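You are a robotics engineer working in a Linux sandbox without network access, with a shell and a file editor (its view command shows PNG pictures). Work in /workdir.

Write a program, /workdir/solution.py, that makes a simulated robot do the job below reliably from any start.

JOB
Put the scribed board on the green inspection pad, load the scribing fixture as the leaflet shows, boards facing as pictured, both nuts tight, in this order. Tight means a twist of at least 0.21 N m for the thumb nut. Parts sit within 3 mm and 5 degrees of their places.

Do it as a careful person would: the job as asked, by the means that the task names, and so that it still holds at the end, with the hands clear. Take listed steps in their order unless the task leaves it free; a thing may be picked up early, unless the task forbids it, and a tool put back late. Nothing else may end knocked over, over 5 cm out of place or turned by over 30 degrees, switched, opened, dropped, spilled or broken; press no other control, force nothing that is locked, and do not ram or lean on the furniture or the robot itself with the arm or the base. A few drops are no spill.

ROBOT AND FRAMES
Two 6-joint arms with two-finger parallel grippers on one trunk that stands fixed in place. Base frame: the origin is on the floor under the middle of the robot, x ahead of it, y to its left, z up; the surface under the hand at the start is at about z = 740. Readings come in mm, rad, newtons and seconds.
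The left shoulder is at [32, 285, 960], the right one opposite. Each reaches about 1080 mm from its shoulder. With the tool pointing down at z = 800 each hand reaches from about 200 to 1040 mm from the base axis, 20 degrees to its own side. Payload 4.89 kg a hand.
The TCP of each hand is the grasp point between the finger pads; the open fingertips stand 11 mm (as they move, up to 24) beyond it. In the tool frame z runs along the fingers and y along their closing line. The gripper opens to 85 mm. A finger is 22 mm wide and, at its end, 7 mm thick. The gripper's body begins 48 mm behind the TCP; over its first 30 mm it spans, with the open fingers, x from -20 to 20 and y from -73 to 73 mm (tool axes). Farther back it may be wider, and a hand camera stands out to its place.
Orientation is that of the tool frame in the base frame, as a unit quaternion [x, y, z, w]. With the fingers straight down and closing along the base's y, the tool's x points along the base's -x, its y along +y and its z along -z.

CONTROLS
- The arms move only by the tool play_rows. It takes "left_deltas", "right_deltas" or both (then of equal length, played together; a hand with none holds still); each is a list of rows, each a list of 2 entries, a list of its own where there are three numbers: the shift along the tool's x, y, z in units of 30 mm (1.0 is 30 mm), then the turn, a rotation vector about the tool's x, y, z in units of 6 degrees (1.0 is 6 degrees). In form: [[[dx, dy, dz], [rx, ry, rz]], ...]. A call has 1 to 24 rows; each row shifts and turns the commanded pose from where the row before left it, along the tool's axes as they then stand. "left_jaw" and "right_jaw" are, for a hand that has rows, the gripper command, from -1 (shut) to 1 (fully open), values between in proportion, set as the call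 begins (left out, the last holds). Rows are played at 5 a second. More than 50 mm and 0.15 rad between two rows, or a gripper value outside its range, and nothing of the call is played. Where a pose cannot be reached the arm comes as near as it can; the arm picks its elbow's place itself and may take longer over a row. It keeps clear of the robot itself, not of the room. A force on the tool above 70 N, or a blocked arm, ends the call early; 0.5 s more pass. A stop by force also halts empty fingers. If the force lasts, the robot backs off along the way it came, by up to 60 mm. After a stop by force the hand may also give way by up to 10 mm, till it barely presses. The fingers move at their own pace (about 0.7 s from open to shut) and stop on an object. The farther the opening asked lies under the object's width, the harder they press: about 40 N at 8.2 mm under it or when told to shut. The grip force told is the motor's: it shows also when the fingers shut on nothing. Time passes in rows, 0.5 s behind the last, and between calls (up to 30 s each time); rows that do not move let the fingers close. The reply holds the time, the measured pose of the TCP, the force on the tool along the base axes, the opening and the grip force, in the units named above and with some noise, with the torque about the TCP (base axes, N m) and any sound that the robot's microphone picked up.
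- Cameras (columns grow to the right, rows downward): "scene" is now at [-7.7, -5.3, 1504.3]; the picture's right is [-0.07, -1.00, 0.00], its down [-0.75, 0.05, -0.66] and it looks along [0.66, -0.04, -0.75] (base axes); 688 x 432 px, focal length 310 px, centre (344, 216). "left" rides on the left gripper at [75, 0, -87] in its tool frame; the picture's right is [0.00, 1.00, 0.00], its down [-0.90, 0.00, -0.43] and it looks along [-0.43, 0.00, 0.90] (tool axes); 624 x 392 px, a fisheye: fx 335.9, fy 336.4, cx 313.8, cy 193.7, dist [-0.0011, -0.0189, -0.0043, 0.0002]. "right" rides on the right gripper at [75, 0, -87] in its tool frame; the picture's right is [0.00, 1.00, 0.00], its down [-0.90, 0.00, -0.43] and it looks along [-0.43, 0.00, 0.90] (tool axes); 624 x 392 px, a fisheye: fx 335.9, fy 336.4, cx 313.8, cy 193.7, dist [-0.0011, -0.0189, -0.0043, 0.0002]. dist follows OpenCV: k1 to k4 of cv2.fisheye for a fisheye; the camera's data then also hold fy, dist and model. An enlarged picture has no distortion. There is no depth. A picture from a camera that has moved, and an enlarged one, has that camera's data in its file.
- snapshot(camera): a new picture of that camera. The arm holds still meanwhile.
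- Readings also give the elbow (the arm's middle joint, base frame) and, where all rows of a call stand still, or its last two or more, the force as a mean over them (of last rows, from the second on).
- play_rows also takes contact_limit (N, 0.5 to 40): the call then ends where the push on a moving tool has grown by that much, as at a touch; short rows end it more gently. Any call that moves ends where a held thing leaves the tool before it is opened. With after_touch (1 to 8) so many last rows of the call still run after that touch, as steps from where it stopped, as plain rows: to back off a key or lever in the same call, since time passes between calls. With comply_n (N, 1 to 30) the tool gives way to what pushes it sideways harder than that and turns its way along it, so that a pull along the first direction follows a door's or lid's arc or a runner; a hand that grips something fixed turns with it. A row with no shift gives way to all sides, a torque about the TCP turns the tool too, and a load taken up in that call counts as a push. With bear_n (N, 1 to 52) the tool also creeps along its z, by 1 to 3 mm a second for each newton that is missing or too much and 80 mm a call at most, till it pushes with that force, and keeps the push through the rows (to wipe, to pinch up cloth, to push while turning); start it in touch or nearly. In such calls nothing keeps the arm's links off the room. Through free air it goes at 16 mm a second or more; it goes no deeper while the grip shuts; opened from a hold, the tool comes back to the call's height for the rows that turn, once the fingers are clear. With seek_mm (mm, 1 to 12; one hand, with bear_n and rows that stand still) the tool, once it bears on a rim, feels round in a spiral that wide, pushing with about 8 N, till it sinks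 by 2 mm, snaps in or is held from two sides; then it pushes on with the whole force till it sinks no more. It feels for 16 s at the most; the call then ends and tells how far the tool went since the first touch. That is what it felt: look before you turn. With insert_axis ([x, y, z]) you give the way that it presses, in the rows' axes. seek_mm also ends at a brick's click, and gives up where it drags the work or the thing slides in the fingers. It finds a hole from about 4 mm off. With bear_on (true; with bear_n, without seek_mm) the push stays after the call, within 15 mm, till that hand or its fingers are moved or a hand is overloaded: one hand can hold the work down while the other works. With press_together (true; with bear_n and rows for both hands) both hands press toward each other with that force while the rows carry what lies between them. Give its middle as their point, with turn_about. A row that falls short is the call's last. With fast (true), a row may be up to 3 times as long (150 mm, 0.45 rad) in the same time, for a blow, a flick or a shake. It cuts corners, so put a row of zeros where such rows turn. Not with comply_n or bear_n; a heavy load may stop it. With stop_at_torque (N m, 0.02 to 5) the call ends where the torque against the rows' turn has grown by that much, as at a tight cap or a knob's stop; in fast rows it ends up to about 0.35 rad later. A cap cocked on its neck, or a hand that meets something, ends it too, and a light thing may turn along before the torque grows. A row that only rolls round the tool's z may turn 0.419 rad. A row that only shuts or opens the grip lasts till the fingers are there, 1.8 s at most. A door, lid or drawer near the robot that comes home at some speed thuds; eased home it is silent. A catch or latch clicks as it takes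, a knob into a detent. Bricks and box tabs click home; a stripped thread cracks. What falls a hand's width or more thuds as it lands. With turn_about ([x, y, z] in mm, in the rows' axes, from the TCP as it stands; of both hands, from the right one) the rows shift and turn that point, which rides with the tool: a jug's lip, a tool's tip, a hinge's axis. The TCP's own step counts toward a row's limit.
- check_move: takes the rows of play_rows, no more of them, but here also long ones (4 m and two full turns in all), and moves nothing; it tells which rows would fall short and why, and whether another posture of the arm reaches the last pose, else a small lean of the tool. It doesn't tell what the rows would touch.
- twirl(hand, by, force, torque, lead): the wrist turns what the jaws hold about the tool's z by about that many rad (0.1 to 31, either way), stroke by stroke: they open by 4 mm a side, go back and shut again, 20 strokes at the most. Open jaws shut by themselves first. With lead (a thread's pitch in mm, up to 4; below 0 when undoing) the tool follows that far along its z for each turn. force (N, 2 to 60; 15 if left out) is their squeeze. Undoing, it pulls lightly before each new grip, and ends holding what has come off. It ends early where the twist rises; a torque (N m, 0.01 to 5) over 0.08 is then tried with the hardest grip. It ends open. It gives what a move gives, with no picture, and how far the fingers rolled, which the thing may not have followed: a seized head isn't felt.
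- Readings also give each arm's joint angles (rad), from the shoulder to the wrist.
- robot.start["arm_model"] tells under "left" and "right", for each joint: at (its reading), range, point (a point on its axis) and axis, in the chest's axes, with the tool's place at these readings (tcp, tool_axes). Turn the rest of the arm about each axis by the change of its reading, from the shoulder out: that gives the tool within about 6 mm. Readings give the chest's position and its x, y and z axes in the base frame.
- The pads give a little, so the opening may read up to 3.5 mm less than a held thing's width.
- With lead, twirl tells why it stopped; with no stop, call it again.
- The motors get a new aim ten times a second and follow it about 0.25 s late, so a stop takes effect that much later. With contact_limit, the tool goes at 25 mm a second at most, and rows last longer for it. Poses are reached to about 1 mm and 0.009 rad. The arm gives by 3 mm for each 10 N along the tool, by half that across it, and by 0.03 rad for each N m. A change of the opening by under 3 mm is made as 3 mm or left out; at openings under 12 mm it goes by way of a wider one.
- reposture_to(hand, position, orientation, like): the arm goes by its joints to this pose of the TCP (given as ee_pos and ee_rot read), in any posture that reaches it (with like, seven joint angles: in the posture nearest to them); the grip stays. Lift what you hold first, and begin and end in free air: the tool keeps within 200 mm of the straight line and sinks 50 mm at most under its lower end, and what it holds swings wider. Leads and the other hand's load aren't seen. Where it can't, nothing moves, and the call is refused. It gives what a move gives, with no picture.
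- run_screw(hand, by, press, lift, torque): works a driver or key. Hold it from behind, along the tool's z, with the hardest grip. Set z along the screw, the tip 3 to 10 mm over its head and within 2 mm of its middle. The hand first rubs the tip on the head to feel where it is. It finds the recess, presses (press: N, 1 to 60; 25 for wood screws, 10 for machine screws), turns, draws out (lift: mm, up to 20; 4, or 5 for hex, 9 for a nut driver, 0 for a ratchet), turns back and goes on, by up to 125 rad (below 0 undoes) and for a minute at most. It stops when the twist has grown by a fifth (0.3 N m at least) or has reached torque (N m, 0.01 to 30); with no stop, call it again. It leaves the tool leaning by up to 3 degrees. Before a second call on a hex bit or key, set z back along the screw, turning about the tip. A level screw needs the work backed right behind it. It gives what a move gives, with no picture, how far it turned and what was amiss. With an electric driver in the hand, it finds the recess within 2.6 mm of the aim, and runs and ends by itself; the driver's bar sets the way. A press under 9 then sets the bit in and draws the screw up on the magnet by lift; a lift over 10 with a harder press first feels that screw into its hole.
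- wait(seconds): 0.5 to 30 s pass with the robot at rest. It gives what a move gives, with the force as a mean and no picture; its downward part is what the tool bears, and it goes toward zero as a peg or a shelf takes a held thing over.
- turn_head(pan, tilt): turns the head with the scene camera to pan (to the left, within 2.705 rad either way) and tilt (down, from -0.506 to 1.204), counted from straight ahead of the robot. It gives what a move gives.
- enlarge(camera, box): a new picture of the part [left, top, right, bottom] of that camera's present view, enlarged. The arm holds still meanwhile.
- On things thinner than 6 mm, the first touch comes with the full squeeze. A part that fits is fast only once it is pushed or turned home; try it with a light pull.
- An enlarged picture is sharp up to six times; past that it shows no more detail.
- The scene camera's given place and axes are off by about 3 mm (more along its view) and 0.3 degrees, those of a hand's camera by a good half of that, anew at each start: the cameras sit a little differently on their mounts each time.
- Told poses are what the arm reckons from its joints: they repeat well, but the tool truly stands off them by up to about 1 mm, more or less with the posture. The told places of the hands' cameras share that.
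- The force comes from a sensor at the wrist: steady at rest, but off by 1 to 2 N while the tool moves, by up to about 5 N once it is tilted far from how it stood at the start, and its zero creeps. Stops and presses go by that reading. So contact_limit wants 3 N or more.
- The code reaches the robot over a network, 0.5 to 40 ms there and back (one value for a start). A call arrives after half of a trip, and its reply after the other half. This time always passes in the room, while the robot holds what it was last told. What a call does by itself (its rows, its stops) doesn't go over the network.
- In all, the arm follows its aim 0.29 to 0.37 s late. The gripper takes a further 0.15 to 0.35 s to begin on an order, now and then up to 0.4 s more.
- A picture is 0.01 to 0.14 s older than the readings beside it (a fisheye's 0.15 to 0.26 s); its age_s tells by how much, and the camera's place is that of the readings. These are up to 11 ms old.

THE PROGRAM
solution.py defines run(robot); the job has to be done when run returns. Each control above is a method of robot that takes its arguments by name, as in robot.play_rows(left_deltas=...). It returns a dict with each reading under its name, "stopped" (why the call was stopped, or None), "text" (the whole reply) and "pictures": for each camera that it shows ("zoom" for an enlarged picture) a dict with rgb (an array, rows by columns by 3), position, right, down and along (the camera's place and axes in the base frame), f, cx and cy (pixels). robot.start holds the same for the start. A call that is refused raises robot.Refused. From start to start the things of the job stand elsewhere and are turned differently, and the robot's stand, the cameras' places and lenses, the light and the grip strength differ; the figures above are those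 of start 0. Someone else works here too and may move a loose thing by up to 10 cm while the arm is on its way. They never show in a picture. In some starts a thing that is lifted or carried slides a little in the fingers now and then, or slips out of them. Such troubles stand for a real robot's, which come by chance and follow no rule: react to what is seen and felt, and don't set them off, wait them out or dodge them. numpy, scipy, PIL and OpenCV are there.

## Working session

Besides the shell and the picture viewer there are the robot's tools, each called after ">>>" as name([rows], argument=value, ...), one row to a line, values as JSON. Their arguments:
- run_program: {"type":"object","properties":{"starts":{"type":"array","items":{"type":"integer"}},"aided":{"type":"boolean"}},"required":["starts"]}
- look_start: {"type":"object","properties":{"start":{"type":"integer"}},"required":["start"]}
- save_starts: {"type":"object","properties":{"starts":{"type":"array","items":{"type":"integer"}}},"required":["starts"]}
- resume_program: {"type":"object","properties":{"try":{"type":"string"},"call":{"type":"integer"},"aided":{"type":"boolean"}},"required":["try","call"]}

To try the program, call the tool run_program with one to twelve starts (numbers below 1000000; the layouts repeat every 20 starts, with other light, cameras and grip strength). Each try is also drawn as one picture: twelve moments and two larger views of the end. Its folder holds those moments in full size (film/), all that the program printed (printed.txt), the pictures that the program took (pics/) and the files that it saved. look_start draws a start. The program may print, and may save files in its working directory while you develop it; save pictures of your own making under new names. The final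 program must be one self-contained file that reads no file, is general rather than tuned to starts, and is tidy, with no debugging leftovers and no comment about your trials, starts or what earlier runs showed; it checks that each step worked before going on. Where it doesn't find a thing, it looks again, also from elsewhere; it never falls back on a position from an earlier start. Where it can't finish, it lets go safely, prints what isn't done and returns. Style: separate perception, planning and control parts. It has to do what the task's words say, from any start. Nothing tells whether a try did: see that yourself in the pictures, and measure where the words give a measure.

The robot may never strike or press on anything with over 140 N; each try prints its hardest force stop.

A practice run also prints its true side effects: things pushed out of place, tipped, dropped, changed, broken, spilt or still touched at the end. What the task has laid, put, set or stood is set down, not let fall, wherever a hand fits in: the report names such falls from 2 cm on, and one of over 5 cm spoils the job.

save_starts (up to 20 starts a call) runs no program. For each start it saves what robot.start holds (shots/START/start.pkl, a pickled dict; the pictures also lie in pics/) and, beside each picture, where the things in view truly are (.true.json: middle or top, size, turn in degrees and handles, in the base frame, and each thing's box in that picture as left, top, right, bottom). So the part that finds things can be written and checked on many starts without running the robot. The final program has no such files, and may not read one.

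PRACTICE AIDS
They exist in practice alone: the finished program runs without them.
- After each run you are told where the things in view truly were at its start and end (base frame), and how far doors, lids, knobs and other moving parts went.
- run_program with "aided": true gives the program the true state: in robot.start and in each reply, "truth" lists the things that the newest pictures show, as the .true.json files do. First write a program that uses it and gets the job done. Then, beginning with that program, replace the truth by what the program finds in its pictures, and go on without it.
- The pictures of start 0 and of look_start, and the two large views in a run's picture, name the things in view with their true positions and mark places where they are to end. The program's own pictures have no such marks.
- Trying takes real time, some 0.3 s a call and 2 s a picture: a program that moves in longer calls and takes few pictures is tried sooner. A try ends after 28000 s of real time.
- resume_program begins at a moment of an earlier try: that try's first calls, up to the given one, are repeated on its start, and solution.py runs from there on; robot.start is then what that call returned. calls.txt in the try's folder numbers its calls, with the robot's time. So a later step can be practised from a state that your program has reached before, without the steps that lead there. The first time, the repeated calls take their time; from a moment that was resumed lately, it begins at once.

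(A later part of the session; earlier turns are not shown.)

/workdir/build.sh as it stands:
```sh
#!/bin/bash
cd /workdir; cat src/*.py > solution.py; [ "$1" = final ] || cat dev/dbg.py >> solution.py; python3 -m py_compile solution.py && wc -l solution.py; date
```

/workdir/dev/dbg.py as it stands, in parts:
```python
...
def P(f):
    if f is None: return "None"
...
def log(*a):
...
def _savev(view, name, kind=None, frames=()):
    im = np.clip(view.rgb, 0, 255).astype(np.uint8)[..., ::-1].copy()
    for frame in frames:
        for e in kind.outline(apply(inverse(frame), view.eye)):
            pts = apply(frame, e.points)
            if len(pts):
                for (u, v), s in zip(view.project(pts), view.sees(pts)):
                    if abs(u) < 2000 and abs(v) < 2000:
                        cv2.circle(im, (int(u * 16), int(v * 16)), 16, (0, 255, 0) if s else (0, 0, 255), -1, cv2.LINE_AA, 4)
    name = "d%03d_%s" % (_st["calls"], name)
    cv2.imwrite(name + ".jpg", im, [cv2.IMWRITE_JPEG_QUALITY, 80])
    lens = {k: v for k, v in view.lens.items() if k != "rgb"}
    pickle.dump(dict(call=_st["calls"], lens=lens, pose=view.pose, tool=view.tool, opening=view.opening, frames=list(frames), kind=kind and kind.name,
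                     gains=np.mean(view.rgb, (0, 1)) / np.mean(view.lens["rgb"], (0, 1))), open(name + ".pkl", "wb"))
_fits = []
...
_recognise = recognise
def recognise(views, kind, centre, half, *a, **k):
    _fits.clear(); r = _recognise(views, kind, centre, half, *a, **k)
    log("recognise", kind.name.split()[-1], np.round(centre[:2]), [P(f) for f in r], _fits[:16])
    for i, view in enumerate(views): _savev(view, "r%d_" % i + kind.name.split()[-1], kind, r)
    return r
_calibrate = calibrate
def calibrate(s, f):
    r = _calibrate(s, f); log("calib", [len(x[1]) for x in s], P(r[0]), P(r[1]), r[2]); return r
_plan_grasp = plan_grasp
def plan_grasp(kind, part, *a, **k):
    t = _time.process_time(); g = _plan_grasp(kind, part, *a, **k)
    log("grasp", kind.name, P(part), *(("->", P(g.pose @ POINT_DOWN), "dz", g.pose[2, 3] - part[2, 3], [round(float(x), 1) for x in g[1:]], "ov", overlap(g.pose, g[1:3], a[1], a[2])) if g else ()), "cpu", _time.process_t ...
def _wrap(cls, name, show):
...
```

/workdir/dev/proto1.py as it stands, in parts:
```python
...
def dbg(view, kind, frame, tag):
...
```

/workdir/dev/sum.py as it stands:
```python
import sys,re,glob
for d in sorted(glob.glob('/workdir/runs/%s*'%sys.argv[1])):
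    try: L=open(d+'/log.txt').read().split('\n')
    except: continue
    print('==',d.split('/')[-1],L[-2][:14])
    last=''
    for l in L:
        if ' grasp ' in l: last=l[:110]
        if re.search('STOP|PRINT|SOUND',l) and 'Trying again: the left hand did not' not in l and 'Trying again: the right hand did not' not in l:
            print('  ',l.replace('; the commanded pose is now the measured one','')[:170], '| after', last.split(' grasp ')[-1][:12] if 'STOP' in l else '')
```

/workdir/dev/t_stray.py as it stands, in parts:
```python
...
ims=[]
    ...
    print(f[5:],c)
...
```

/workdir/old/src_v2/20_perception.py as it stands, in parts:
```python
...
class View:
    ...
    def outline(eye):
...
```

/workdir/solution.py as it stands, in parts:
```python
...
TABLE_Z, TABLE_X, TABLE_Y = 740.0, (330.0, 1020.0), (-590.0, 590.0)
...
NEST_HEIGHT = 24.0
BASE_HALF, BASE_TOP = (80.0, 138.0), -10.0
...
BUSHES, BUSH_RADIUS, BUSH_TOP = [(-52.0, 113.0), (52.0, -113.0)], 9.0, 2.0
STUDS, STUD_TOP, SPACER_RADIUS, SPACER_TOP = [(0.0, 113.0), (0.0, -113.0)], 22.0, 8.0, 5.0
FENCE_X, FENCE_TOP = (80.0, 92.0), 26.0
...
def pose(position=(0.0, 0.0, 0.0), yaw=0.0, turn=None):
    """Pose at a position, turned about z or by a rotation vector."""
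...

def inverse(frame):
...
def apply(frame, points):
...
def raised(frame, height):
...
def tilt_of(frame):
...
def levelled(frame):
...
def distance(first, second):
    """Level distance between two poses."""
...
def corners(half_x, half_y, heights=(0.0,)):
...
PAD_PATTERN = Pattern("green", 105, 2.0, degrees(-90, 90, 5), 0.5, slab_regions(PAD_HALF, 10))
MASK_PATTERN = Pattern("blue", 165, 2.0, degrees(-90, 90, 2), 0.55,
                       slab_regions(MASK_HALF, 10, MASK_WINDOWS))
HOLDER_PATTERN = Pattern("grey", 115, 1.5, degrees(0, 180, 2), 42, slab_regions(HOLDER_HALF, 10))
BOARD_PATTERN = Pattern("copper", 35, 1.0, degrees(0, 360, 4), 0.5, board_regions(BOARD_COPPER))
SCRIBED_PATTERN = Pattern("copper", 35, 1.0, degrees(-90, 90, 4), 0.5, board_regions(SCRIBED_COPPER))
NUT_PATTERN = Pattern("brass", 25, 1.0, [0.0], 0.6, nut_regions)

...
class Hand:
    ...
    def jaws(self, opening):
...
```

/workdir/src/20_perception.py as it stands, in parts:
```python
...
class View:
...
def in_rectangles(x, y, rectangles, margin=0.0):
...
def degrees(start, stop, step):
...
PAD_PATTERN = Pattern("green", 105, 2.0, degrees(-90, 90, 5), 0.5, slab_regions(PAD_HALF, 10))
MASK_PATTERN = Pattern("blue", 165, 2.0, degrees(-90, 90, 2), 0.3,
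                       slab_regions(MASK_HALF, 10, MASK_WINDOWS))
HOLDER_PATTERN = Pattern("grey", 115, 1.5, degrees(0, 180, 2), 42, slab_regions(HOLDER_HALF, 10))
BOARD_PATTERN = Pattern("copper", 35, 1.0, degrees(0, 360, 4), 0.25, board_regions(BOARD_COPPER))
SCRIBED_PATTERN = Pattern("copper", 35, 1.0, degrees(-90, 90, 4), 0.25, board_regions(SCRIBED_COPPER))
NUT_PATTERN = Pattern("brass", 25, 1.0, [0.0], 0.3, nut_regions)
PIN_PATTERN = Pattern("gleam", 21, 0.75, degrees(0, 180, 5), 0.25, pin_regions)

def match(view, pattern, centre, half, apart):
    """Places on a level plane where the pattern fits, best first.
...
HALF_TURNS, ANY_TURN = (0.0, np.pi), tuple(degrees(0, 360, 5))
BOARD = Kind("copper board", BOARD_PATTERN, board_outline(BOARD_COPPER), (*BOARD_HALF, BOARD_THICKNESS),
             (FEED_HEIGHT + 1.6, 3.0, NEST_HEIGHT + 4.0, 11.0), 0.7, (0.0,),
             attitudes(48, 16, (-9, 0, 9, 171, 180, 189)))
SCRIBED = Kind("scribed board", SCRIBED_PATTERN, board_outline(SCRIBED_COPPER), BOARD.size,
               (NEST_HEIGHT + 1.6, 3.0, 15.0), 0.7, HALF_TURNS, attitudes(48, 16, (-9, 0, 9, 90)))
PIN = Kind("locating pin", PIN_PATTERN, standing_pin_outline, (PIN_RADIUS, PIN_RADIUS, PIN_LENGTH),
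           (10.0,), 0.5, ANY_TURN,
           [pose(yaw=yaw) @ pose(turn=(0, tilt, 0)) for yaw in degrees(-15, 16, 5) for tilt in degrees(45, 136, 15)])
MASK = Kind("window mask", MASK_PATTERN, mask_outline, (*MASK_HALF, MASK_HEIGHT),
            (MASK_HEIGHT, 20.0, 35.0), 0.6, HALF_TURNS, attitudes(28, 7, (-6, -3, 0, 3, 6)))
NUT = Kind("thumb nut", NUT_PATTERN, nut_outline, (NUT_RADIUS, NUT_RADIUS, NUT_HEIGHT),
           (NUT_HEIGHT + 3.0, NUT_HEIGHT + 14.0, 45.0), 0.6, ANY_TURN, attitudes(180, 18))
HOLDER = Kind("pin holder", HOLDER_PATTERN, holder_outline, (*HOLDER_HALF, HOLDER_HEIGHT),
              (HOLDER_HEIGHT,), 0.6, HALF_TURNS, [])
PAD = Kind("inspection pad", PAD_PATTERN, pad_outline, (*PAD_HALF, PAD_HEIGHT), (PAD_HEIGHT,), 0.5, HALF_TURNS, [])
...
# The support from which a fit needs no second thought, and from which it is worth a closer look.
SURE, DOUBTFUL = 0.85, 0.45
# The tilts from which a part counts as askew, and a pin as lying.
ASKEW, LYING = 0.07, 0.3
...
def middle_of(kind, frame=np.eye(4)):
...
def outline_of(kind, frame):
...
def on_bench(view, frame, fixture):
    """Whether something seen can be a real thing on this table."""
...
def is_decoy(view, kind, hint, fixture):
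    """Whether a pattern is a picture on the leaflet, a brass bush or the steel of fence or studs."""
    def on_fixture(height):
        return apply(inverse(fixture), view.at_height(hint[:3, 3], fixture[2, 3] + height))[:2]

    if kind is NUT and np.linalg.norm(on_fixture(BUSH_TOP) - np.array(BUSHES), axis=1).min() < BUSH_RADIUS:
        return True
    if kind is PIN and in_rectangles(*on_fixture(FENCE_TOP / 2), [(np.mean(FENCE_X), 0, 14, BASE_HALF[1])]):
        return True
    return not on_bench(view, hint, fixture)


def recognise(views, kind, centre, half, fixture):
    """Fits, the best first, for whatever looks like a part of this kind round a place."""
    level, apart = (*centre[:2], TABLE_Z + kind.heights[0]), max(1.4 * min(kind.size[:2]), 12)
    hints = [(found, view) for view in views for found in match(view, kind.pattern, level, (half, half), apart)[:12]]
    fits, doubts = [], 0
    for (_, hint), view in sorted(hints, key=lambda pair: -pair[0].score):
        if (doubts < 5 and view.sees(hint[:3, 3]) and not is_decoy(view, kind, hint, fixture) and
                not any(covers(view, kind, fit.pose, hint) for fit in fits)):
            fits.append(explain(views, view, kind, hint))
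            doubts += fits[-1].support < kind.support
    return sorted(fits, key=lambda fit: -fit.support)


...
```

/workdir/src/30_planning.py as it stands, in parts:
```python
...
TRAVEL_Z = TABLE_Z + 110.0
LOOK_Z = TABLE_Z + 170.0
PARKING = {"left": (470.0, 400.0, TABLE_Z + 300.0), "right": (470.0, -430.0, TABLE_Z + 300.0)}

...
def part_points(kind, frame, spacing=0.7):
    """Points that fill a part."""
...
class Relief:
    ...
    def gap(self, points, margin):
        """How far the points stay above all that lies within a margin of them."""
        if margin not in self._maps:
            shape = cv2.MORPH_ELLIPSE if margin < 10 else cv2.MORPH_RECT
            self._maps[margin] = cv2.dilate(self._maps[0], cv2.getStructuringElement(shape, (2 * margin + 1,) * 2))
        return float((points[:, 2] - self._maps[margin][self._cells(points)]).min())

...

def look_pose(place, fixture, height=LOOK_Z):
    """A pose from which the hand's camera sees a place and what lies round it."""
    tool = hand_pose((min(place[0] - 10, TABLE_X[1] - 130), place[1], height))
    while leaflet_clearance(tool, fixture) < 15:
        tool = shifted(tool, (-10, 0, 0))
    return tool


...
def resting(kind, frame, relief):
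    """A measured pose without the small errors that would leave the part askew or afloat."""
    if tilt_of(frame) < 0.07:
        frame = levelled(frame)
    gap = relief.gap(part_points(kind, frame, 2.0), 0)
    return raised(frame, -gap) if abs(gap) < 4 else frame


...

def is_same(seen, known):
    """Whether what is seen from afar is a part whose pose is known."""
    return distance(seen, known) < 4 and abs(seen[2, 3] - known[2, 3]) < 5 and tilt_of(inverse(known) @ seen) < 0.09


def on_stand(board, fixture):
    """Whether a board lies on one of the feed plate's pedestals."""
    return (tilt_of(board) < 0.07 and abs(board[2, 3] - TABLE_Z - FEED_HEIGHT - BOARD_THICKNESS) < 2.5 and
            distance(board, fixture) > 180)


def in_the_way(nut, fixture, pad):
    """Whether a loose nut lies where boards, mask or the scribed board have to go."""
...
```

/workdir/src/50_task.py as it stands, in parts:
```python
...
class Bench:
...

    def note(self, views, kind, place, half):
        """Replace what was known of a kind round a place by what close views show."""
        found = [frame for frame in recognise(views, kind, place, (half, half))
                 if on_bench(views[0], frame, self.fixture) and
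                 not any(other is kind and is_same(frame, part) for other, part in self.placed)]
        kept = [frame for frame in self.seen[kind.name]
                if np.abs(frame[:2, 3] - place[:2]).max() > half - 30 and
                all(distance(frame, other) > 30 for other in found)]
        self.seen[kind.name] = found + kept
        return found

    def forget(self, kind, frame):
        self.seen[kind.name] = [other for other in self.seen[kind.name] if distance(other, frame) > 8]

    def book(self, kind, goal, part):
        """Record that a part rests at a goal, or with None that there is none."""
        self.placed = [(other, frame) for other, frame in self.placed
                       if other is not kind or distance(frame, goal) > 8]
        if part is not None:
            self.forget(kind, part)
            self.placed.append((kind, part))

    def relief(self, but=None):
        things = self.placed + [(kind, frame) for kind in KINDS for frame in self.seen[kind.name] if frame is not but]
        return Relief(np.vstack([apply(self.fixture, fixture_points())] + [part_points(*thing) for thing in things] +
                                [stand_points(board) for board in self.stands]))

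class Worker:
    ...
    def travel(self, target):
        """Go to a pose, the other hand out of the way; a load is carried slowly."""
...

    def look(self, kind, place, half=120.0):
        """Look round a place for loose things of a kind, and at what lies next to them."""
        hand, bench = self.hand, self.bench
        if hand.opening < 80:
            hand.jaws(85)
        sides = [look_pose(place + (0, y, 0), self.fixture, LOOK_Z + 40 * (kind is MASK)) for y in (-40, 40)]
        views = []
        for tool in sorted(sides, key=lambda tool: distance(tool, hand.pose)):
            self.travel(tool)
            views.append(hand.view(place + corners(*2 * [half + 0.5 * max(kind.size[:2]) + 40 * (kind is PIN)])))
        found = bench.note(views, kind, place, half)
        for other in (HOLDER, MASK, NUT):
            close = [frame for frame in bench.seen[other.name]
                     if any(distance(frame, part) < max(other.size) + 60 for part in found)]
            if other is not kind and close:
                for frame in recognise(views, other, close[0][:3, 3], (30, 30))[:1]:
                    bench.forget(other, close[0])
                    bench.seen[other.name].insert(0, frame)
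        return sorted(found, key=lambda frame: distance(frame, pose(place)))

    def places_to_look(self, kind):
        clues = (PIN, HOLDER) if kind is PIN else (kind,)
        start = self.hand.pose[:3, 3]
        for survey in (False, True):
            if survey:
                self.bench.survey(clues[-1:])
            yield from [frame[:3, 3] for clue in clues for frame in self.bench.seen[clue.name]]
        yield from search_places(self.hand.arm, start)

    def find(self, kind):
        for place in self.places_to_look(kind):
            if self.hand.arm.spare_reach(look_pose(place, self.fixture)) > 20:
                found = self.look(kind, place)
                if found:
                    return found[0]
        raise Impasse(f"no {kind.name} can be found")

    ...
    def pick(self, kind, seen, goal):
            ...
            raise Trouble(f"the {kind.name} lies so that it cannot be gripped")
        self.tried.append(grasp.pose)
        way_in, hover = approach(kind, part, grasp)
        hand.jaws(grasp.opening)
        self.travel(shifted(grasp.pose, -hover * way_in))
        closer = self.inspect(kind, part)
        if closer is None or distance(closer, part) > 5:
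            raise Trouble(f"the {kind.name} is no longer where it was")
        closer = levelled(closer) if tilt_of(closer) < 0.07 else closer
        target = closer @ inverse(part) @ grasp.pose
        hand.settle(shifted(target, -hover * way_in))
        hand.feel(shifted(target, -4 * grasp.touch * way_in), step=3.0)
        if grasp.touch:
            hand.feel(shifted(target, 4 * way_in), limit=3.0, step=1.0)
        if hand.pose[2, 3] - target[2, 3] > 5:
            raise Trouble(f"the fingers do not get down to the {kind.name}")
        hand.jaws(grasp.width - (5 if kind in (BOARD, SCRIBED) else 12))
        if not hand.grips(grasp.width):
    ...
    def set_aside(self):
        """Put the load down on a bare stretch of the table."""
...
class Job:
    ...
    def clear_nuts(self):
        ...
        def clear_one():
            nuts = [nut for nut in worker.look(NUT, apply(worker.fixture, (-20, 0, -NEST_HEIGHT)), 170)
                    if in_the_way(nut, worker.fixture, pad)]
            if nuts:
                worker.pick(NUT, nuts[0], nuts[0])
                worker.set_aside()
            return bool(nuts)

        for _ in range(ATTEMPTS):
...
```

```bash
cd /workdir && grep -n "_PATTERN = " old/src_v2/20_perception.py runs/016_start5/solution.py | cut -c1-170; python3 - <<'EOF'
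import re
p='/workdir/src/20_perception.py'; s=open(p).read()
s=s.replace('degrees(-90, 90, 2), 0.3,\n','degrees(-90, 90, 2), 0.55,\n')
s=s.replace('degrees(0, 360, 4), 0.25,','degrees(0, 360, 4), 0.5,').replace('degrees(-90, 90, 4), 0.25,','degrees(-90, 90, 4), 0.5,')
s=s.replace('[0.0], 0.3, nut_regions','[0.0], 0.6, nut_regions').replace('degrees(0, 180, 5), 0.25, pin_regions','degrees(0, 180, 5), 0.5, pin_regions')
s=s.replace('''    hints = [(found, view) for view in views for found in match(view, kind.pattern, level, (half, half), apart)[:12]]
''','''    lenient = kind.pattern._replace(least=kind.pattern.least / 2)
    hints = [(found, view) for view in views for found in match(view, lenient, level, (half, half), apart)[:12]]
''')
s=s.replace('''    if kind is NUT and np.linalg.norm(on_fixture(BUSH_TOP) - np.array(BUSHES), axis=1).min() < BUSH_RADIUS:
        return True
    if kind is PIN and in_rectangles(*on_fixture(FENCE_TOP / 2), [(np.mean(FENCE_X), 0, 14, BASE_HALF[1])]):
        return True
    return not on_bench(view, hint, fixture)
''','''    steel = [(np.mean(FENCE_X), 0, 14, BASE_HALF[1])] + [(*stud, 9, 9) for stud in STUDS]
    return (not on_bench(view, hint, fixture) or
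            kind is NUT and in_rectangles(*on_fixture(BUSH_TOP), [(*bush, 8, 8) for bush in BUSHES]) or
            kind is PIN and in_rectangles(*on_fixture(STUD_TOP / 2), steel))
''')
s=s.replace("SURE, DOUBTFUL = 0.85, 0.45","SURE, DOUBTFUL = 0.85, 0.4").replace("45.0), 0.6, ANY_TURN","45.0), 0.5, ANY_TURN")
open(p,'w').write(s)

p='/workdir/src/30_planning.py'; s=open(p).read()
s=s.replace('''        """How far the points stay above all that lies within a margin of them."""
        if margin not in self._maps:
            shape = cv2.MORPH_ELLIPSE if margin < 10 else cv2.MORPH_RECT
            self._maps[margin] = cv2.dilate(self._maps[0], cv2.getStructuringElement(shape, (2 * margin + 1,) * 2))
''','''        """How far the points stay above all within a margin of them; a negative one overlooks thin things."""
        if margin not in self._maps:
            shape = cv2.getStructuringElement(cv2.MORPH_ELLIPSE if margin < 10 else cv2.MORPH_RECT,
                                              (2 * abs(margin) + 1,) * 2)
            self._maps[margin] = (cv2.dilate if margin > 0 else cv2.erode)(self._maps[0], shape)
''')
s=s.replace('''    if tilt_of(frame) < 0.07:
        frame = levelled(frame)
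    gap = relief.gap(part_points(kind, frame, 2.0), 0)
    return raised(frame, -gap) if abs(gap) < 4 else frame
''','''    if tilt_of(frame) < ASKEW:
        frame = levelled(frame)
    points = part_points(kind, frame, 2.0)
    sunk, afloat = -relief.gap(points, -2), relief.gap(points, 1)
    return raised(frame, sunk if 1 < sunk < 5 else -afloat if 1 < afloat < 5 else 0.0)
''')
s=s.replace("return (tilt_of(board) < 0.07 and","return (tilt_of(board) < ASKEW and")
open(p,'w').write(s)

p='/workdir/src/50_task.py'; s=open(p).read()
a=s.index("    def note(self"); b=s.index("    def forget(self")
s=s[:a]+'''    def note(self, views, kind, place, half):
        """Replace what was known of a kind round a place by what close views show; returns the fits."""
        fits = recognise(views, kind, place, half, self.fixture)
        if kind is PIN:
            self.note(views, HOLDER, place, half)
            fits = standing_pins(views, self.seen[HOLDER.name][:1], self.seen[PIN.name]) + fits
        loose = []
        for fit in fits:
            if (fit.support > DOUBTFUL and
                    not any(other is kind and is_same(kind, fit.pose, part) for other, part in self.placed) and
                    not any(is_same(kind, fit.pose, other.pose) for other in loose)):
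                loose.append(fit)
        found = [fit.pose for fit in loose if fit.support >= kind.support]
        self.seen[kind.name] = found + [frame for frame in self.seen[kind.name]
                                        if np.abs(middle_of(kind, frame) - place)[:2].max() > 0.75 * half and
                                        all(distance(frame, other) > 30 for other in found)]
        return loose

    def update(self, views, kind, frame):
        """Correct the pose of a thing seen earlier, if these views happen to show it."""
        for fit in recognise(views, kind, frame[:3, 3], 30, self.fixture)[:1]:
            if fit.support >= kind.support:
                self.forget(kind, frame)
                self.seen[kind.name].insert(0, fit.pose)

'''+s[b:]
a=s.index("    def look(self"); b=s.index("    def places_to_look")
s=s[:a]+'''    def stereo(self, place, half, height):
        """Two views of a place, from either side."""
        hand, views = self.hand, []
        if hand.opening < 80:
            hand.jaws(85)
        sides = [look_pose(place + (0, y, 0), self.fixture, height) for y in (-40, 40)]
        for tool in sorted(sides, key=lambda tool: distance(tool, hand.pose)):
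            self.travel(tool)
            views.append(hand.view(place + corners(half, half)))
        return views

    def look(self, kind, place, half=120.0):
        """Look round a place for loose things of a kind, and at what lies next to them.

        Yields their poses, the nearest first; what is unclear or lies askew gets a closer look.
        """
        bench = self.bench
        views = self.stereo(place, half + 0.5 * max(kind.size[:2]) + 40 * (kind is PIN), LOOK_Z + 40 * (kind is MASK))
        fits = bench.note(views, kind, place, half)
        for other in (HOLDER, MASK, NUT):
            for frame in bench.seen[other.name] * (other is not kind):
                if any(distance(frame, fit.pose) < max(other.size) + 60 for fit in fits):
                    bench.update(views, other, frame)
        for fit in sorted(fits, key=lambda fit: (fit.support < kind.support, distance(fit.pose, pose(place)))):
            if kind not in (MASK, PAD) and (fit.support < kind.support or tilt_of(fit.pose) > ASKEW):
                middle = middle_of(kind, fit.pose)
                fit = next(iter(bench.note(self.stereo(middle, 48, CLOSE_Z), kind, middle, 18)), None)
            if fit and fit.support >= kind.support:
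                yield fit.pose

'''+s[b:]
s=s.replace('''                found = self.look(kind, place)
                if found:
                    return found[0]
''','''                for part in self.look(kind, place):
                    return part
''')
s=s.replace('''        closer = levelled(closer) if tilt_of(closer) < 0.07 else closer
''','''        closer = resting(kind, closer, relief)
''')
s=s.replace('''            nuts = [nut for nut in worker.look(NUT, apply(worker.fixture, (-20, 0, -NEST_HEIGHT)), 170)
                    if in_the_way(nut, worker.fixture, pad)]
            if nuts:
                worker.pick(NUT, nuts[0], nuts[0])
                worker.set_aside()
            return bool(nuts)
''','''            for nut in worker.look(NUT, apply(worker.fixture, (-20, 0, -NEST_HEIGHT)), 170):
                if in_the_way(nut, worker.fixture, pad):
                    worker.pick(NUT, nut, nut)
                    worker.set_aside()
                    return True
            return False
''')
open(p,'w').write(s)

p='/workdir/src/30_planning.py'; s=open(p).read()
s=s.replace("LOOK_Z = TABLE_Z + 170.0\n","LOOK_Z, CLOSE_Z = TABLE_Z + 170.0, TABLE_Z + 125.0\n").replace("def look_pose(place, fixture, height=LOOK_Z):","def look_pose(place, fixture, height=LOOK_Z):")
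s=s.replace('''def is_same(seen, known):
    """Whether what is seen from afar is a part whose pose is known."""
    return distance(seen, known) < 4 and abs(seen[2, 3] - known[2, 3]) < 5 and tilt_of(inverse(known) @ seen) < 0.09
''','''def is_same(kind, seen, known):
    """Whether what is seen from afar is a part whose pose is known; only boards can lie on each other."""
    offset = middle_of(kind, seen) - middle_of(kind, known)
    if kind in (BOARD, SCRIBED):
        return np.hypot(*offset[:2]) < 4 and abs(offset[2]) < 5 and tilt_of(inverse(known) @ seen) < 0.09
    return np.linalg.norm(offset) < 9
''')
open(p,'w').write(s)

p='/workdir/dev/dbg.py'; s=open(p).read()
s=s.replace("for e in kind.outline(apply(inverse(frame), view.eye)):","for e in outline_of(kind, frame)(apply(inverse(frame), view.eye)):")
a=s.index("def recognise(views"); b=s.index("_calibrate = calibrate")
s=s[:a]+'''def recognise(views, kind, centre, half, *a, **k):
    t = _time.process_time(); r = _recognise(views, kind, centre, half, *a, **k)
    log("recognise", kind.name.split()[-1], np.round(centre[:2]), half, ["%s %.2f" % (P(f.pose), f.support) for f in r], "cpu", _time.process_time() - t)
    for i, view in enumerate(views): _savev(view, "r%d_" % i + kind.name.split()[-1], kind, [f.pose for f in r if f.support > DOUBTFUL])
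    return r
_standing_pins = standing_pins
def standing_pins(views, *a):
    _fits.clear(); r = _standing_pins(views, *a)
    log("standing", ["%s %.2f" % (P(f.pose), f.support) for f in r], _fits)
    for i, view in enumerate(views): _savev(view, "r%d_standing" % i, PIN, [f.pose for f in r])
    return r
'''+s[b:]
open(p,'w').write(s)
EOF
./build.sh; python3 dev/t_stray.py pin | cut -c1-120
```

```text
old/src_v2/20_perception.py:162:FIXTURE_PATTERN = Pattern("dark", 160, 2.0, degrees(-45, 46, 3), 0.6, fixture_regions)
old/src_v2/20_perception.py:163:PAD_PATTERN = Pattern("green", 105, 2.0, degrees(-90, 90, 5), 0.5, slab_regions(PAD_HALF, 10))
old/src_v2/20_perception.py:164:MASK_PATTERN = Pattern("blue", 165, 2.0, degrees(-90, 90, 2), 0.55,
old/src_v2/20_perception.py:166:HOLDER_PATTERN = Pattern("grey", 115, 1.5, degrees(0, 180, 2), 42, slab_regions(HOLDER_HALF, 10))
old/src_v2/20_perception.py:167:BOARD_PATTERN = Pattern("copper", 35, 1.0, degrees(0, 360, 4), 0.5, board_regions(BOARD_COPPER))
old/src_v2/20_perception.py:168:SCRIBED_PATTERN = Pattern("copper", 35, 1.0, degrees(-90, 90, 4), 0.5, board_regions(SCRIBED_COPPER))
old/src_v2/20_perception.py:169:NUT_PATTERN = Pattern("brass", 25, 1.0, [0.0], 0.6, nut_regions)
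runs/016_start5/solution.py:296:FIXTURE_PATTERN = Pattern("dark", 160, 2.0, degrees(-45, 46, 3), 0.6, fixture_regions)
runs/016_start5/solution.py:297:PAD_PATTERN = Pattern("green", 105, 2.0, degrees(-90, 90, 5), 0.5, slab_regions(PAD_HALF, 10))
runs/016_start5/solution.py:298:MASK_PATTERN = Pattern("blue", 165, 2.0, degrees(-90, 90, 2), 0.55,
runs/016_start5/solution.py:300:HOLDER_PATTERN = Pattern("grey", 115, 1.5, degrees(0, 180, 2), 42, slab_regions(HOLDER_HALF, 10))
runs/016_start5/solution.py:301:BOARD_PATTERN = Pattern("copper", 35, 1.0, degrees(0, 360, 4), 0.5, board_regions(BOARD_COPPER))
runs/016_start5/solution.py:302:SCRIBED_PATTERN = Pattern("copper", 35, 1.0, degrees(-90, 90, 4), 0.5, board_regions(SCRIBED_COPPER))
runs/016_start5/solution.py:303:NUT_PATTERN = Pattern("brass", 25, 1.0, [0.0], 0.6, nut_regions)
1990 solution.py
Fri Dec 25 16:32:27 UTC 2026
017_start14/s335_pin.pkl [ 510. -135.  745.]
   3.0s ['1.00 d4.2 t87', '0.00 d121.0 t0', '0.00 d109.7 t0', '0.00 d132.4 t0', '0.00 d114.6 t0', '0.00 d115.0 t0'] [ 0.
   0.9s ['0.89 d0.6 t89'] [-0.45  0.   -0.4 ]
017_start14/s361_pin.pkl [573.  18. 754.]
   3.2s ['0.66 d5.6 t68', '0.00 d105.4 t0', '0.00 d110.2 t0', '0.00 d73.7 t0', '0.00 d70.9 t0', '0.00 d80.5 t0'] [ 1.88 
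   0.8s ['0.69 d4.0 t71'] [ 2.04  0.15 -3.48]
018_start5/s349_pin.pkl [587.  -5. 759.]
   3.1s ['0.92 d6.9 t72', '0.00 d74.7 t0', '0.00 d71.5 t0', '0.00 d59.6 t0', '0.00 d43.6 t0', '0.00 d88.5 t0'] [-4.23  1
   0.8s ['0.90 d3.3 t93'] [-1.2   1.44 -2.74]
018_start5/s375_pin.pkl [ 627. -192.  745.]
   4.1s ['0.81 d6.7 t71', '0.75 d186.0 t122', '0.00 d116.2 t0', '0.00 d176.9 t0', '0.00 d176.9 t0', '0.00 d138.8 t0', '0
   0.7s ['1.00 d2.1 t88'] [-0.84  0.61 -1.77]
```

```bash
cd /workdir && sed -i 's/if (doubts < 5 and/if (doubts < 8 and/' src/20_perception.py && ./build.sh
```

```text
1990 solution.py
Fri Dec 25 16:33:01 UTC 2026
```

>>> run_program(starts=[36,22,24,28])

```text
start 36: the program ran to its end; ended at 1138 s after 562 calls; force stops 0; side effects: none; picture: runs/020_start36/film.png
truly, at the start (base frame, mm): scribed board middle [679.0, 30.0, 765.0], turned -90.0 degrees; green inspection pad top [565.0, 30.0, 742.0], turned 90.0 degrees; small copper board middle [671.0, 382.0, 759.0], turned -88.0 degrees; small copper board middle [672.0, 318.0, 759.0], turned 88.0 degrees; small copper board middle [672.0, 254.0, 759.0], turned -93.0 degrees; small copper board middle [599.0, 382.0, 759.0], turned 93.0 degrees; small copper board middle [600.0, 318.0, 759.0], turned -89.0 degrees; small copper board middle [600.0, 254.0, 759.0], turned 87.0 degrees; window mask middle [791.0, -375.0, 755.0], turned 20.0 degrees; locating pin middle [476.0, -114.0, 766.0], turned 81.0 degrees; locating pin middle [469.0, -159.0, 766.0], turned 81.0 degrees; thumb nut middle [580.0, -340.0, 747.0], turned -105.0 degrees; thumb nut middle [625.0, -82.0, 752.0], turned -52.0 degrees; pin holder middle [465.0, -185.0, 748.0], turned -99.0 degrees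; feed plate middle [636.0, 318.0, 749.0], turned -90.0 degrees; leaflet middle [924.0, 67.0, 873.0], turned -88.0 degrees
truly, at the end (base frame, mm): scribed board middle [564.0, 31.0, 743.0], turned -90.0 degrees; green inspection pad top [565.0, 30.0, 742.0], turned 90.0 degrees; small copper board middle [679.0, 30.0, 765.0], turned -90.0 degrees; small copper board middle [679.0, -34.0, 765.0], turned -90.0 degrees; small copper board middle [751.0, 94.0, 765.0], turned -90.0 degrees; small copper board middle [679.0, 95.0, 765.0], turned -90.0 degrees; small copper board middle [751.0, -34.0, 765.0], turned -90.0 degrees; small copper board middle [751.0, 31.0, 765.0], turned -90.0 degrees; window mask middle [715.0, 31.0, 780.0], turned -90.0 degrees; locating pin middle [767.0, -83.0, 776.0], turned 81.0 degrees; locating pin middle [663.0, 143.0, 776.0], turned 81.0 degrees; thumb nut middle [715.0, -83.0, 779.0], turned 176.0 degrees; thumb nut middle [715.0, 143.0, 779.0], turned 34.0 degrees; feed plate middle [636.0, 318.0, 749.0], turned -90.0 degrees; pin holder middle [465.0, -185.0, 748.0], turned -99.0 degrees; red board pack middle [625.0, -720.0, 750.0], turned -94.0 degrees
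#355 Trying again: the locating pin is not held as it should be

start 22: the program ran to its end; ended at 1094 s after 517 calls; force stops 0; side effects: none; picture: runs/020_start22/film.png
truly, at the start (base frame, mm): scribed board middle [679.0, 30.0, 765.0], turned -90.0 degrees; green inspection pad top [565.0, 30.0, 742.0], turned 90.0 degrees; small copper board middle [673.0, 342.0, 759.0], turned -119.0 degrees; small copper board middle [640.0, 287.0, 759.0], turned 57.0 degrees; small copper board middle [607.0, 232.0, 759.0], turned -124.0 degrees; small copper board middle [611.0, 379.0, 759.0], turned 62.0 degrees; small copper board middle [578.0, 324.0, 759.0], turned -120.0 degrees; small copper board middle [545.0, 269.0, 759.0], turned 56.0 degrees; window mask middle [865.0, -351.0, 755.0], turned 123.0 degrees; locating pin middle [607.0, -133.0, 766.0], turned 111.0 degrees; locating pin middle [623.0, -175.0, 766.0], turned 111.0 degrees; thumb nut middle [741.0, -78.0, 761.0], turned -73.0 degrees; thumb nut middle [638.0, -310.0, 747.0], turned 12.0 degrees; pin holder middle [633.0, -200.0, 748.0], turned -69.0 degrees; feed plate middle [609.0, 306.0, 749.0], turned -121.0 degrees; leaflet middle [924.0, 58.0, 873.0], turned -88.0 degrees
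truly, at the end (base frame, mm): scribed board middle [564.0, 30.0, 743.0], turned -90.0 degrees; green inspection pad top [565.0, 30.0, 742.0], turned 90.0 degrees; small copper board middle [679.0, 94.0, 765.0], turned -90.0 degrees; small copper board middle [751.0, 30.0, 765.0], turned -90.0 degrees; small copper board middle [679.0, 30.0, 765.0], turned -90.0 degrees; small copper board middle [751.0, -34.0, 765.0], turned -90.0 degrees; small copper board middle [679.0, -34.0, 765.0], turned -90.0 degrees; small copper board middle [751.0, 94.0, 765.0], turned -90.0 degrees; window mask middle [716.0, 30.0, 780.0], turned -90.0 degrees; locating pin middle [767.0, -83.0, 776.0], turned 111.0 degrees; locating pin middle [663.0, 143.0, 776.0], turned 111.0 degrees; thumb nut middle [715.0, 143.0, 779.0], turned -169.0 degrees; thumb nut middle [715.0, -83.0, 779.0], turned -113.0 degrees; feed plate middle [609.0, 306.0, 749.0], turned -121.0 degrees; pin holder middle [633.0, -200.0, 748.0], turned -69.0 degrees; red board pack middle [625.0, -720.0, 750.0], turned -94.0 degrees

start 24: the program ran to its end; ended at 1268 s after 577 calls; force stops 0; side effects: none; picture: runs/020_start24/film.png
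truly, at the start (base frame, mm): scribed board middle [729.0, -20.0, 765.0], turned -90.0 degrees; green inspection pad top [615.0, -20.0, 742.0], turned 90.0 degrees; small copper board middle [828.0, 320.0, 759.0], turned -88.0 degrees; small copper board middle [829.0, 256.0, 759.0], turned 88.0 degrees; small copper board middle [829.0, 192.0, 759.0], turned -93.0 degrees; small copper board middle [756.0, 319.0, 759.0], turned 93.0 degrees; small copper board middle [757.0, 255.0, 759.0], turned -89.0 degrees; small copper board middle [757.0, 191.0, 759.0], turned 87.0 degrees; window mask middle [902.0, -395.0, 755.0], turned 138.0 degrees; locating pin middle [602.0, -188.0, 766.0], turned 51.0 degrees; locating pin middle [574.0, -224.0, 766.0], turned 51.0 degrees; thumb nut middle [808.0, 10.0, 761.0], turned -78.0 degrees; thumb nut middle [660.0, -409.0, 747.0], turned -147.0 degrees; pin holder middle [557.0, -245.0, 748.0], turned -129.0 degrees; feed plate middle [793.0, 255.0, 749.0], turned -90.0 degrees
truly, at the end (base frame, mm): scribed board middle [615.0, -21.0, 743.0], turned -90.0 degrees; green inspection pad top [615.0, -20.0, 742.0], turned 90.0 degrees; small copper board middle [729.0, -84.0, 765.0], turned -90.0 degrees; small copper board middle [801.0, -20.0, 765.0], turned -90.0 degrees; small copper board middle [729.0, 44.0, 765.0], turned -90.0 degrees; small copper board middle [801.0, 44.0, 765.0], turned -90.0 degrees; small copper board middle [801.0, -84.0, 765.0], turned -90.0 degrees; small copper board middle [729.0, -20.0, 765.0], turned -90.0 degrees; window mask middle [765.0, -19.0, 780.0], turned 90.0 degrees; locating pin middle [817.0, -133.0, 776.0], turned 53.0 degrees; locating pin middle [713.0, 93.0, 776.0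], turned 52.0 degrees; thumb nut middle [765.0, 93.0, 779.0], turned 180.0 degrees; thumb nut middle [765.0, -133.0, 779.0], turned 139.0 degrees; pin holder middle [557.0, -245.0, 748.0], turned -129.0 degrees
#173 Trying again: the copper board has to be gripped anew

start 28: the program ran to its end; ended at 1088 s after 540 calls; force stops 0; side effects: none; picture: runs/020_start28/film.png
truly, at the start (base frame, mm): scribed board middle [629.0, -20.0, 765.0], turned -90.0 degrees; green inspection pad top [515.0, -20.0, 742.0], turned 90.0 degrees; small copper board middle [657.0, 376.0, 759.0], turned -67.0 degrees; small copper board middle [680.0, 316.0, 759.0], turned 109.0 degrees; small copper board middle [703.0, 257.0, 759.0], turned -72.0 degrees; small copper board middle [590.0, 350.0, 759.0], turned 114.0 degrees; small copper board middle [613.0, 290.0, 759.0], turned -68.0 degrees; small copper board middle [636.0, 231.0, 759.0], turned 108.0 degrees; window mask middle [744.0, -348.0, 755.0], turned 150.0 degrees; locating pin middle [515.0, -239.0, 766.0], turned 91.0 degrees; locating pin middle [515.0, -284.0, 766.0], turned 91.0 degrees; thumb nut middle [645.0, -125.0, 761.0], turned -6.0 degrees; thumb nut middle [451.0, -330.0, 747.0], turned -94.0 degrees; pin holder middle [516.0, -311.0, 748.0], turned -89.0 degrees; feed plate middle [647.0, 303.0, 749.0], turned -69.0 degrees
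truly, at the end (base frame, mm): scribed board middle [515.0, -21.0, 743.0], turned -89.0 degrees; green inspection pad top [515.0, -20.0, 742.0], turned 90.0 degrees; small copper board middle [629.0, -84.0, 765.0], turned -90.0 degrees; small copper board middle [701.0, 44.0, 765.0], turned -90.0 degrees; small copper board middle [629.0, 44.0, 765.0], turned -90.0 degrees; small copper board middle [701.0, -84.0, 765.0], turned -90.0 degrees; small copper board middle [629.0, -20.0, 765.0], turned -90.0 degrees; small copper board middle [701.0, -20.0, 765.0], turned -90.0 degrees; window mask middle [665.0, -20.0, 780.0], turned 90.0 degrees; locating pin middle [717.0, -133.0, 776.0], turned 90.0 degrees; locating pin middle [613.0, 93.0, 776.0], turned 52.0 degrees; thumb nut middle [665.0, 93.0, 779.0], turned -80.0 degrees; thumb nut middle [665.0, -133.0, 779.0], turned -175.0 degrees; pin holder middle [516.0, -311.0, 748.0], turned -90.0 degrees; feed plate middle [647.0, 303.0, 749.0], turned -69.0 degrees
#62 Trying again: the thumb nut is no longer where it was
```

```bash
cd /workdir; python3 dev/sum.py 020; grep -n -B6 -A28 "PRINT" runs/020_start36/log.txt | cut -c1-260
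```

```text
== 020_start22 #516 1091s mea
== 020_start24 #576 1264s mea
   #173 229s PRINT Trying again: the copper board has to be gripped anew | after 
   #398 544s STOP stopped in row 7 (right hand): it sank and bears again, or is held from two sides [468.6, 398.2, 1041.0] [813.5, -133.9, 801.7] | after locating pin
== 020_start28 #539 1085s mea
   #62 86s PRINT Trying again: the thumb nut is no longer where it was | after 
== 020_start36 #561 1135s mea
   #355 481s PRINT Trying again: the locating pin is not held as it should be | after 
115-#344 463s standing ['[476.06 -113.96 788.40|0.0 0.0 0.0] 0.71', '[476.01 -113.92 788.70|-0.0 0.0 -0.0] 0.73'] [0.0, 0.07, 0.12, 0.71, 0.73]
116-#344 463s recognise holder [ 464. -185.] 30 ['[464.45 -185.27 756.12|0.0 0.0 81.0] 1.00'] cpu 0.27
117-#344 463s grasp locating pin [476.06 -113.96 788.40|0.0 0.0 0.0] -> [476.06 -113.96 792.54|0.0 0.0 0.0] dz 4.14 [10.0, 22.0, 0.0] ov -0.0 cpu 0.12
118-#348 472s measure pin [476.14 -113.41 788.33|-0.0 0.0 0.0] rel [0.08 0.55 -0.07|-0.0 0.0 0.0] [0.88] tool [0.99 0.09 -36.37|-0.0 -0.2 0.1] open 22.3
119-#351 477s feel False [0.46 0.31 0.33] [ 0.3 -0.4  0.9]
120-#355 481s measure pin None rel None [0.39] tool None open 10.1
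121:#355 481s PRINT Trying again: the locating pin is not held as it should be
122-#355 481s checkpoint
123-#361 492s feel True [ 0.44 -0.31 12.03] [-0.1  0.2  1.3]
124-#366 498s measure pin None rel None [0.08] tool None open 21.6
125-#366 498s checkpoint
126-#372 504s recognise pin [ 620. -260.] 120.0 ['[735.43 -322.13 750.00|0.0 0.0 10.0] 0.00', '[723.68 -323.79 750.00|0.0 0.0 10.0] 0.00'] cpu 1.08
127-#372 504s recognise holder [ 620. -260.] 120.0 ['[737.43 -282.90 756.02|-0.0 0.0 20.4] 0.19', '[654.66 -144.67 756.04|-0.0 0.0 0.0] 0.14', '[739.53 -212.29 756.00|0.0 0.0 20.0] 0.00', '[526.83 -157.09 756.00|0.0 0.0 80.0] 0.00'] cpu 0.28
128-#372 504s standing ['[620.56 -259.83 781.91|0.0 -0.0 -0.1] 0.51'] [0.0, 0.0, 0.03, 0.08, 0.51]
129-#372 504s grasp locating pin [620.56 -259.83 784.00|0.0 0.0 -0.1] -> [620.56 -259.83 788.14|0.0 0.0 -0.1] dz 4.14 [10.0, 22.0, 0.0] ov -0.0 cpu 0.22
130-#376 510s measure pin [620.75 -258.77 784.04|0.0 -0.0 -0.1] rel [0.19 1.06 0.04|0.0 -0.0 0.0] [0.85] tool [0.38 0.40 -35.96|0.1 0.1 -0.0] open 21.6
131-#379 516s feel False [ 0.45 -0.23 -0.08] [-0.2 -0.1  1. ]
132-#383 520s measure pin [620.40 -257.79 802.07|-0.0 0.0 -0.1] rel [0.05 1.09 -0.27|-0.0 0.0 0.0] [0.72] tool [-0.41 1.32 -4.32|0.1 0.2 -0.0] open 10.1
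133-#385 523s measure pin [767.12 -82.59 821.77|0.0 0.1 -0.1] rel [0.02 0.00 0.10|0.0 0.0 0.0] [0.73] tool [-0.40 1.32 -4.23|0.2 0.2 -0.0] open 10.1
134-#388 528s feel True [ 0.12  0.62 12.65] [-0.3  1.   1.2]
135-#391 532s press (6,) {'comply_n': 2} [767.90 -82.60 809.80|-0.6 -0.1 -0.1] [-0.1  0.6  0.8]
136-#393 535s press (6,) {'comply_n': 2} [767.90 -82.60 802.90|-0.6 -0.1 -0.1] [-0.5 -0.1  0.9]
137-#394 535s measure pin [767.52 -81.43 798.60|-0.5 0.1 -0.1] rel [0.01 -0.11 -0.06|-0.1 0.0 -0.0] [0.73] tool [-0.39 1.21 -4.29|0.1 0.2 0.0] open 10.1
138-#398 539s measure pin [767.09 -82.09 797.99|-0.1 0.0 -0.0] rel [-0.11 0.02 -0.23|-0.0 0.0 0.0] [0.85] tool [-1.19 1.85 -34.50|0.5 0.1 0.1] open 21.6
139-#399 539s measure pin [767.08 -82.09 797.96|-0.1 0.0 -0.0] rel [-0.12 0.03 -0.26|-0.0 0.0 0.0] [0.85] tool [-1.20 1.86 -34.52|0.5 0.1 0.1] open 21.6
140-#401 542s measure pin [663.25 143.77 797.68|-0.0 -0.0 -0.0] rel [-0.03 -0.15 -0.22|0.0 -0.0 0.0] [0.86] tool [0.92 0.55 -59.43|-0.2 0.2 -0.4] open 21.6
141-#405 546s measure board [679.37 95.53 765.41|-0.1 -0.1 0.0] rel [0.11 0.66 -0.15|-0.0 -0.1 0.0] [1.0] tool [0.54 1.51 -59.49|-0.2 0.1 -0.3] open 85.2
142-#407 548s measure board [678.56 30.67 765.31|-0.2 -0.1 -0.0] rel [-0.68 -0.20 -0.35|-0.1 -0.1 0.0] [1.0] tool [-0.28 0.65 -59.99|-0.3 0.1 -0.4] open 85.2
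143-#409 549s measure board [679.43 -32.84 765.51|-0.2 -0.1 -0.2] rel [0.21 0.29 -0.24|-0.1 -0.1 -0.2] [1.0] tool [0.70 1.22 -60.20|-0.4 0.2 -0.6] open 85.2
144-#411 551s measure board [750.91 94.86 765.47|-0.1 -0.1 0.1] rel [-0.35 0.02 -0.09|-0.0 -0.1 0.1] [1.0] tool [0.57 0.34 -59.84|-0.2 0.1 -0.2] open 85.2
145-#413 553s measure board [751.47 31.24 765.17|-0.2 -0.1 0.0] rel [0.24 0.40 -0.48|-0.1 -0.1 0.1] [1.0] tool [0.74 0.60 -60.53|-0.4 0.2 -0.3] open 85.2
146-#415 555s measure board [750.64 -33.03 765.39|-0.2 -0.1 0.0] rel [-0.57 0.12 -0.35|-0.1 -0.1 0.0] [1.0] tool [-0.30 0.33 -60.21|-0.4 0.1 -0.3] open 85.2
147-#415 555s checkpoint
148-#419 559s recognise mask [ 783. -370.] 120.0 ['[791.08 -374.88 746.65|-0.3 -0.0 -69.7] 0.99'] cpu 0.48
149-#419 559s grasp window mask [791.08 -374.88 746.65|0.0 0.0 -69.7] -> [791.08 -374.88 773.80|0.0 0.0 20.3] dz 27.15 [12.0, 24.0, 0.0] ov -0.0 cpu 0.03
```

```bash
cd /workdir && grep -B8 -A14 "PRINT" runs/020_start24/log.txt | cut -c1-260; echo; grep -B8 -A12 "PRINT" runs/020_start28/log.txt | cut -c1-260
```

```text
#154 204s measure board [800.62 -83.72 766.01|-0.0 -0.2 -0.2] rel [-0.17 -0.07 0.48|-0.1 -0.2 -0.2] [1.0] tool [0.41 0.38 -43.19|0.8 -0.3 0.0] open 49.0
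#154 204s checkpoint
#160 210s recognise board [828. 256.] 120.0 ['[829.05 256.03 756.34|-0.1 0.9 178.2] 1.00', '[755.85 320.55 756.67|-1.8 -0.3 -176.7] 1.00', '[756.33 190.94 756.44|1.7 0.0 177.2] 1.00', '[828.82 320.87 756.48|1.5 -0.7 2.1] 1.00', '[829.35 191.17 756.29|-1.1 -0.9
#160 210s grasp copper board [829.05 256.03 756.34|0.0 0.0 178.2] -> [824.05 256.18 770.50|0.0 0.0 -1.8] dz 14.15 [38.0, 50.0, 0.0] ov -0.0 cpu 0.05
#164 215s measure board [828.07 256.20 759.16|0.0 0.1 178.2] rel [0.99 -0.14 2.82|0.0 0.1 -0.0] [1.0] tool [4.25 -0.30 -31.13|-0.1 0.2 -180.0] open 50.3
#166 218s feel False [-0.67  0.24 -0.11] [-1.  -0.4  0.5]
#170 222s measure board [828.30 256.49 777.54|-1.1 0.1 178.1] rel [-0.02 -0.39 1.08|-1.1 0.1 -0.1] [1.0] tool [5.73 0.20 -13.15|-1.2 0.3 180.0] open 37.7
#173 229s measure board [800.43 -19.49 780.94|-0.2 0.0 0.2] rel [-0.50 -0.12 -0.09|-0.2 -0.0 0.1] [1.0] tool [6.23 0.33 -13.24|-1.4 0.2 -180.0] open 37.7
#173 229s PRINT Trying again: the copper board has to be gripped anew
#173 229s checkpoint
#178 240s feel True [ 0.47  0.1  20.33] [-0.9 -0.4  0.9]
#183 247s measure board None rel None [0.0, 0.11] tool None open 49.0
#183 247s checkpoint
#189 253s recognise board [600. 160.] 120.0 ['[599.45 159.75 741.89|-0.1 -0.3 179.9] 1.00', '[729.08 193.31 757.97|2.2 5.2 175.6] 0.42'] cpu 2.18
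#189 253s grasp copper board [599.45 159.75 741.89|0.0 0.0 179.9] -> [599.05 159.75 765.67|0.0 25.0 -0.1] dz 23.78 [38.0, 50.0, 1.0] ov -0.0 cpu 0.25
#193 260s measure board [600.01 159.85 741.83|-0.0 0.2 179.9] rel [-0.56 -0.10 -0.06|-0.0 0.2 0.0] [1.0] tool [16.45 -0.00 -33.67|0.2 25.2 179.9] open 50.3
#195 262s feel False [-0.31 -0.05  0.69] [ 0.2 -0.8  0.3]
#196 264s feel True [-0.01 -0.05  1.99] [ 0.4 -0.3  0.5]
#200 269s measure board [599.80 159.66 757.53|0.1 0.1 179.9] rel [0.11 0.63 -0.40|0.2 0.1 0.0] [1.0] tool [9.80 -0.08 -21.66|0.1 24.9 179.9] open 37.7
#203 276s measure board [799.96 -20.17 780.97|0.2 -0.1 0.2] rel [-0.44 -0.68 0.04|-0.0 0.1 0.0] [1.0] tool [10.18 0.59 -21.44|0.1 25.0 179.9] open 37.7
#206 280s feel True [ 0.49 -0.38  1.54] [-1.   0.2  0.3]
#208 281s measure board [801.01 -19.60 765.98|0.2 0.1 0.2] rel [-0.25 0.37 0.02|-0.0 0.2 -0.0] [1.0] tool [10.41 0.22 -21.32|0.1 25.2 179.9] open 37.7
#214 292s measure board [800.94 -19.06 765.37|0.0 -0.1 -0.0] rel [0.22 0.59 -0.26|-0.1 -0.2 -0.1] [1.0] tool [-0.66 0.37 -60.23|0.3 -0.1 0.3] open 49.3

#42 59s calib [15, 15, 15, 15, 13, 15] [1.25 1.22 3.81|-0.0 0.1 -0.0] [665.72 -20.17 763.66|0.0 0.0 -0.1] 0.11
#46 66s feel True [-0.9   0.84  6.17] [-0.4  0.   0.7]
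#48 68s calib [15, 15, 15, 15, 13, 15] [1.24 1.37 3.54|-0.0 0.1 -0.0] [665.73 -20.18 763.96|0.0 0.0 -0.1] 0.11
#48 68s checkpoint
#54 74s recognise pad [521. -19.] 120.0 ['[515.32 -20.43 741.66|-0.0 0.0 -0.0] 1.00'] cpu 0.08
#58 77s recognise nut [646. -20.] 170 ['[646.24 -125.45 767.80|1.7 1.1 -0.0] 0.79'] cpu 1.61
#58 77s grasp thumb nut [646.24 -125.45 767.80|0.0 0.0 -0.0] -> [652.55 -131.76 783.28|-0.0 45.0 -45.0] dz 15.48 [27.6, 39.6, 0.0] ov -0.0 cpu 1.24
#62 86s measure nut None rel None [0.0, 0.0] tool None open 39.9
#62 86s PRINT Trying again: the thumb nut is no longer where it was
#62 86s checkpoint
#72 98s recognise nut [646. -20.] 170 ['[616.87 -133.42 769.20|2.2 -0.2 0.0] 0.78'] cpu 1.67
#72 98s grasp thumb nut [616.87 -133.42 769.20|0.0 0.0 0.0] -> [616.87 -133.42 782.82|0.0 0.0 -30.0] dz 13.62 [27.6, 39.6, 0.0] ov -0.0 cpu 0.15
#76 105s measure nut [617.25 -133.69 768.63|-0.3 -0.5 0.0] rel [0.38 -0.27 -0.57|-0.3 -0.5 0.0] [0.91] tool [0.71 0.23 -36.17|-0.4 -0.5 29.9] open 39.9
#78 108s feel False [-0.45  0.19 -0.75] [ 0.3 -0.2  0.3]
#84 119s feel True [-0.12  0.36 11.83] [ 0.5 -0.1  1.5]
#93 129s recognise nut [646. -20.] 170 [] cpu 0.04
#93 129s checkpoint
#100 140s recognise pad [515. -20.] 120.0 ['[514.99 -19.88 741.83|-0.0 -0.0 0.2] 0.86'] cpu 0.09
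#102 142s measure board None rel None [0.0, 0.0] tool None open 84.7
#102 142s checkpoint
#106 145s recognise board [636. -19.] 120.0 ['[629.53 -19.04 762.67|-0.3 0.1 0.2] 1.00', '[629.61 -38.12 762.81|-1.0 0.0 0.2] 0.52', '[629.46 0.04 761.96|2.6 1.5 -180.0] 0.52', '[665.50 -19.01 765.68|0.3 -9.2 0.0] 0.47', '[596.42 -19.40 752.50|-1.5 -33.0 0.7] 
```

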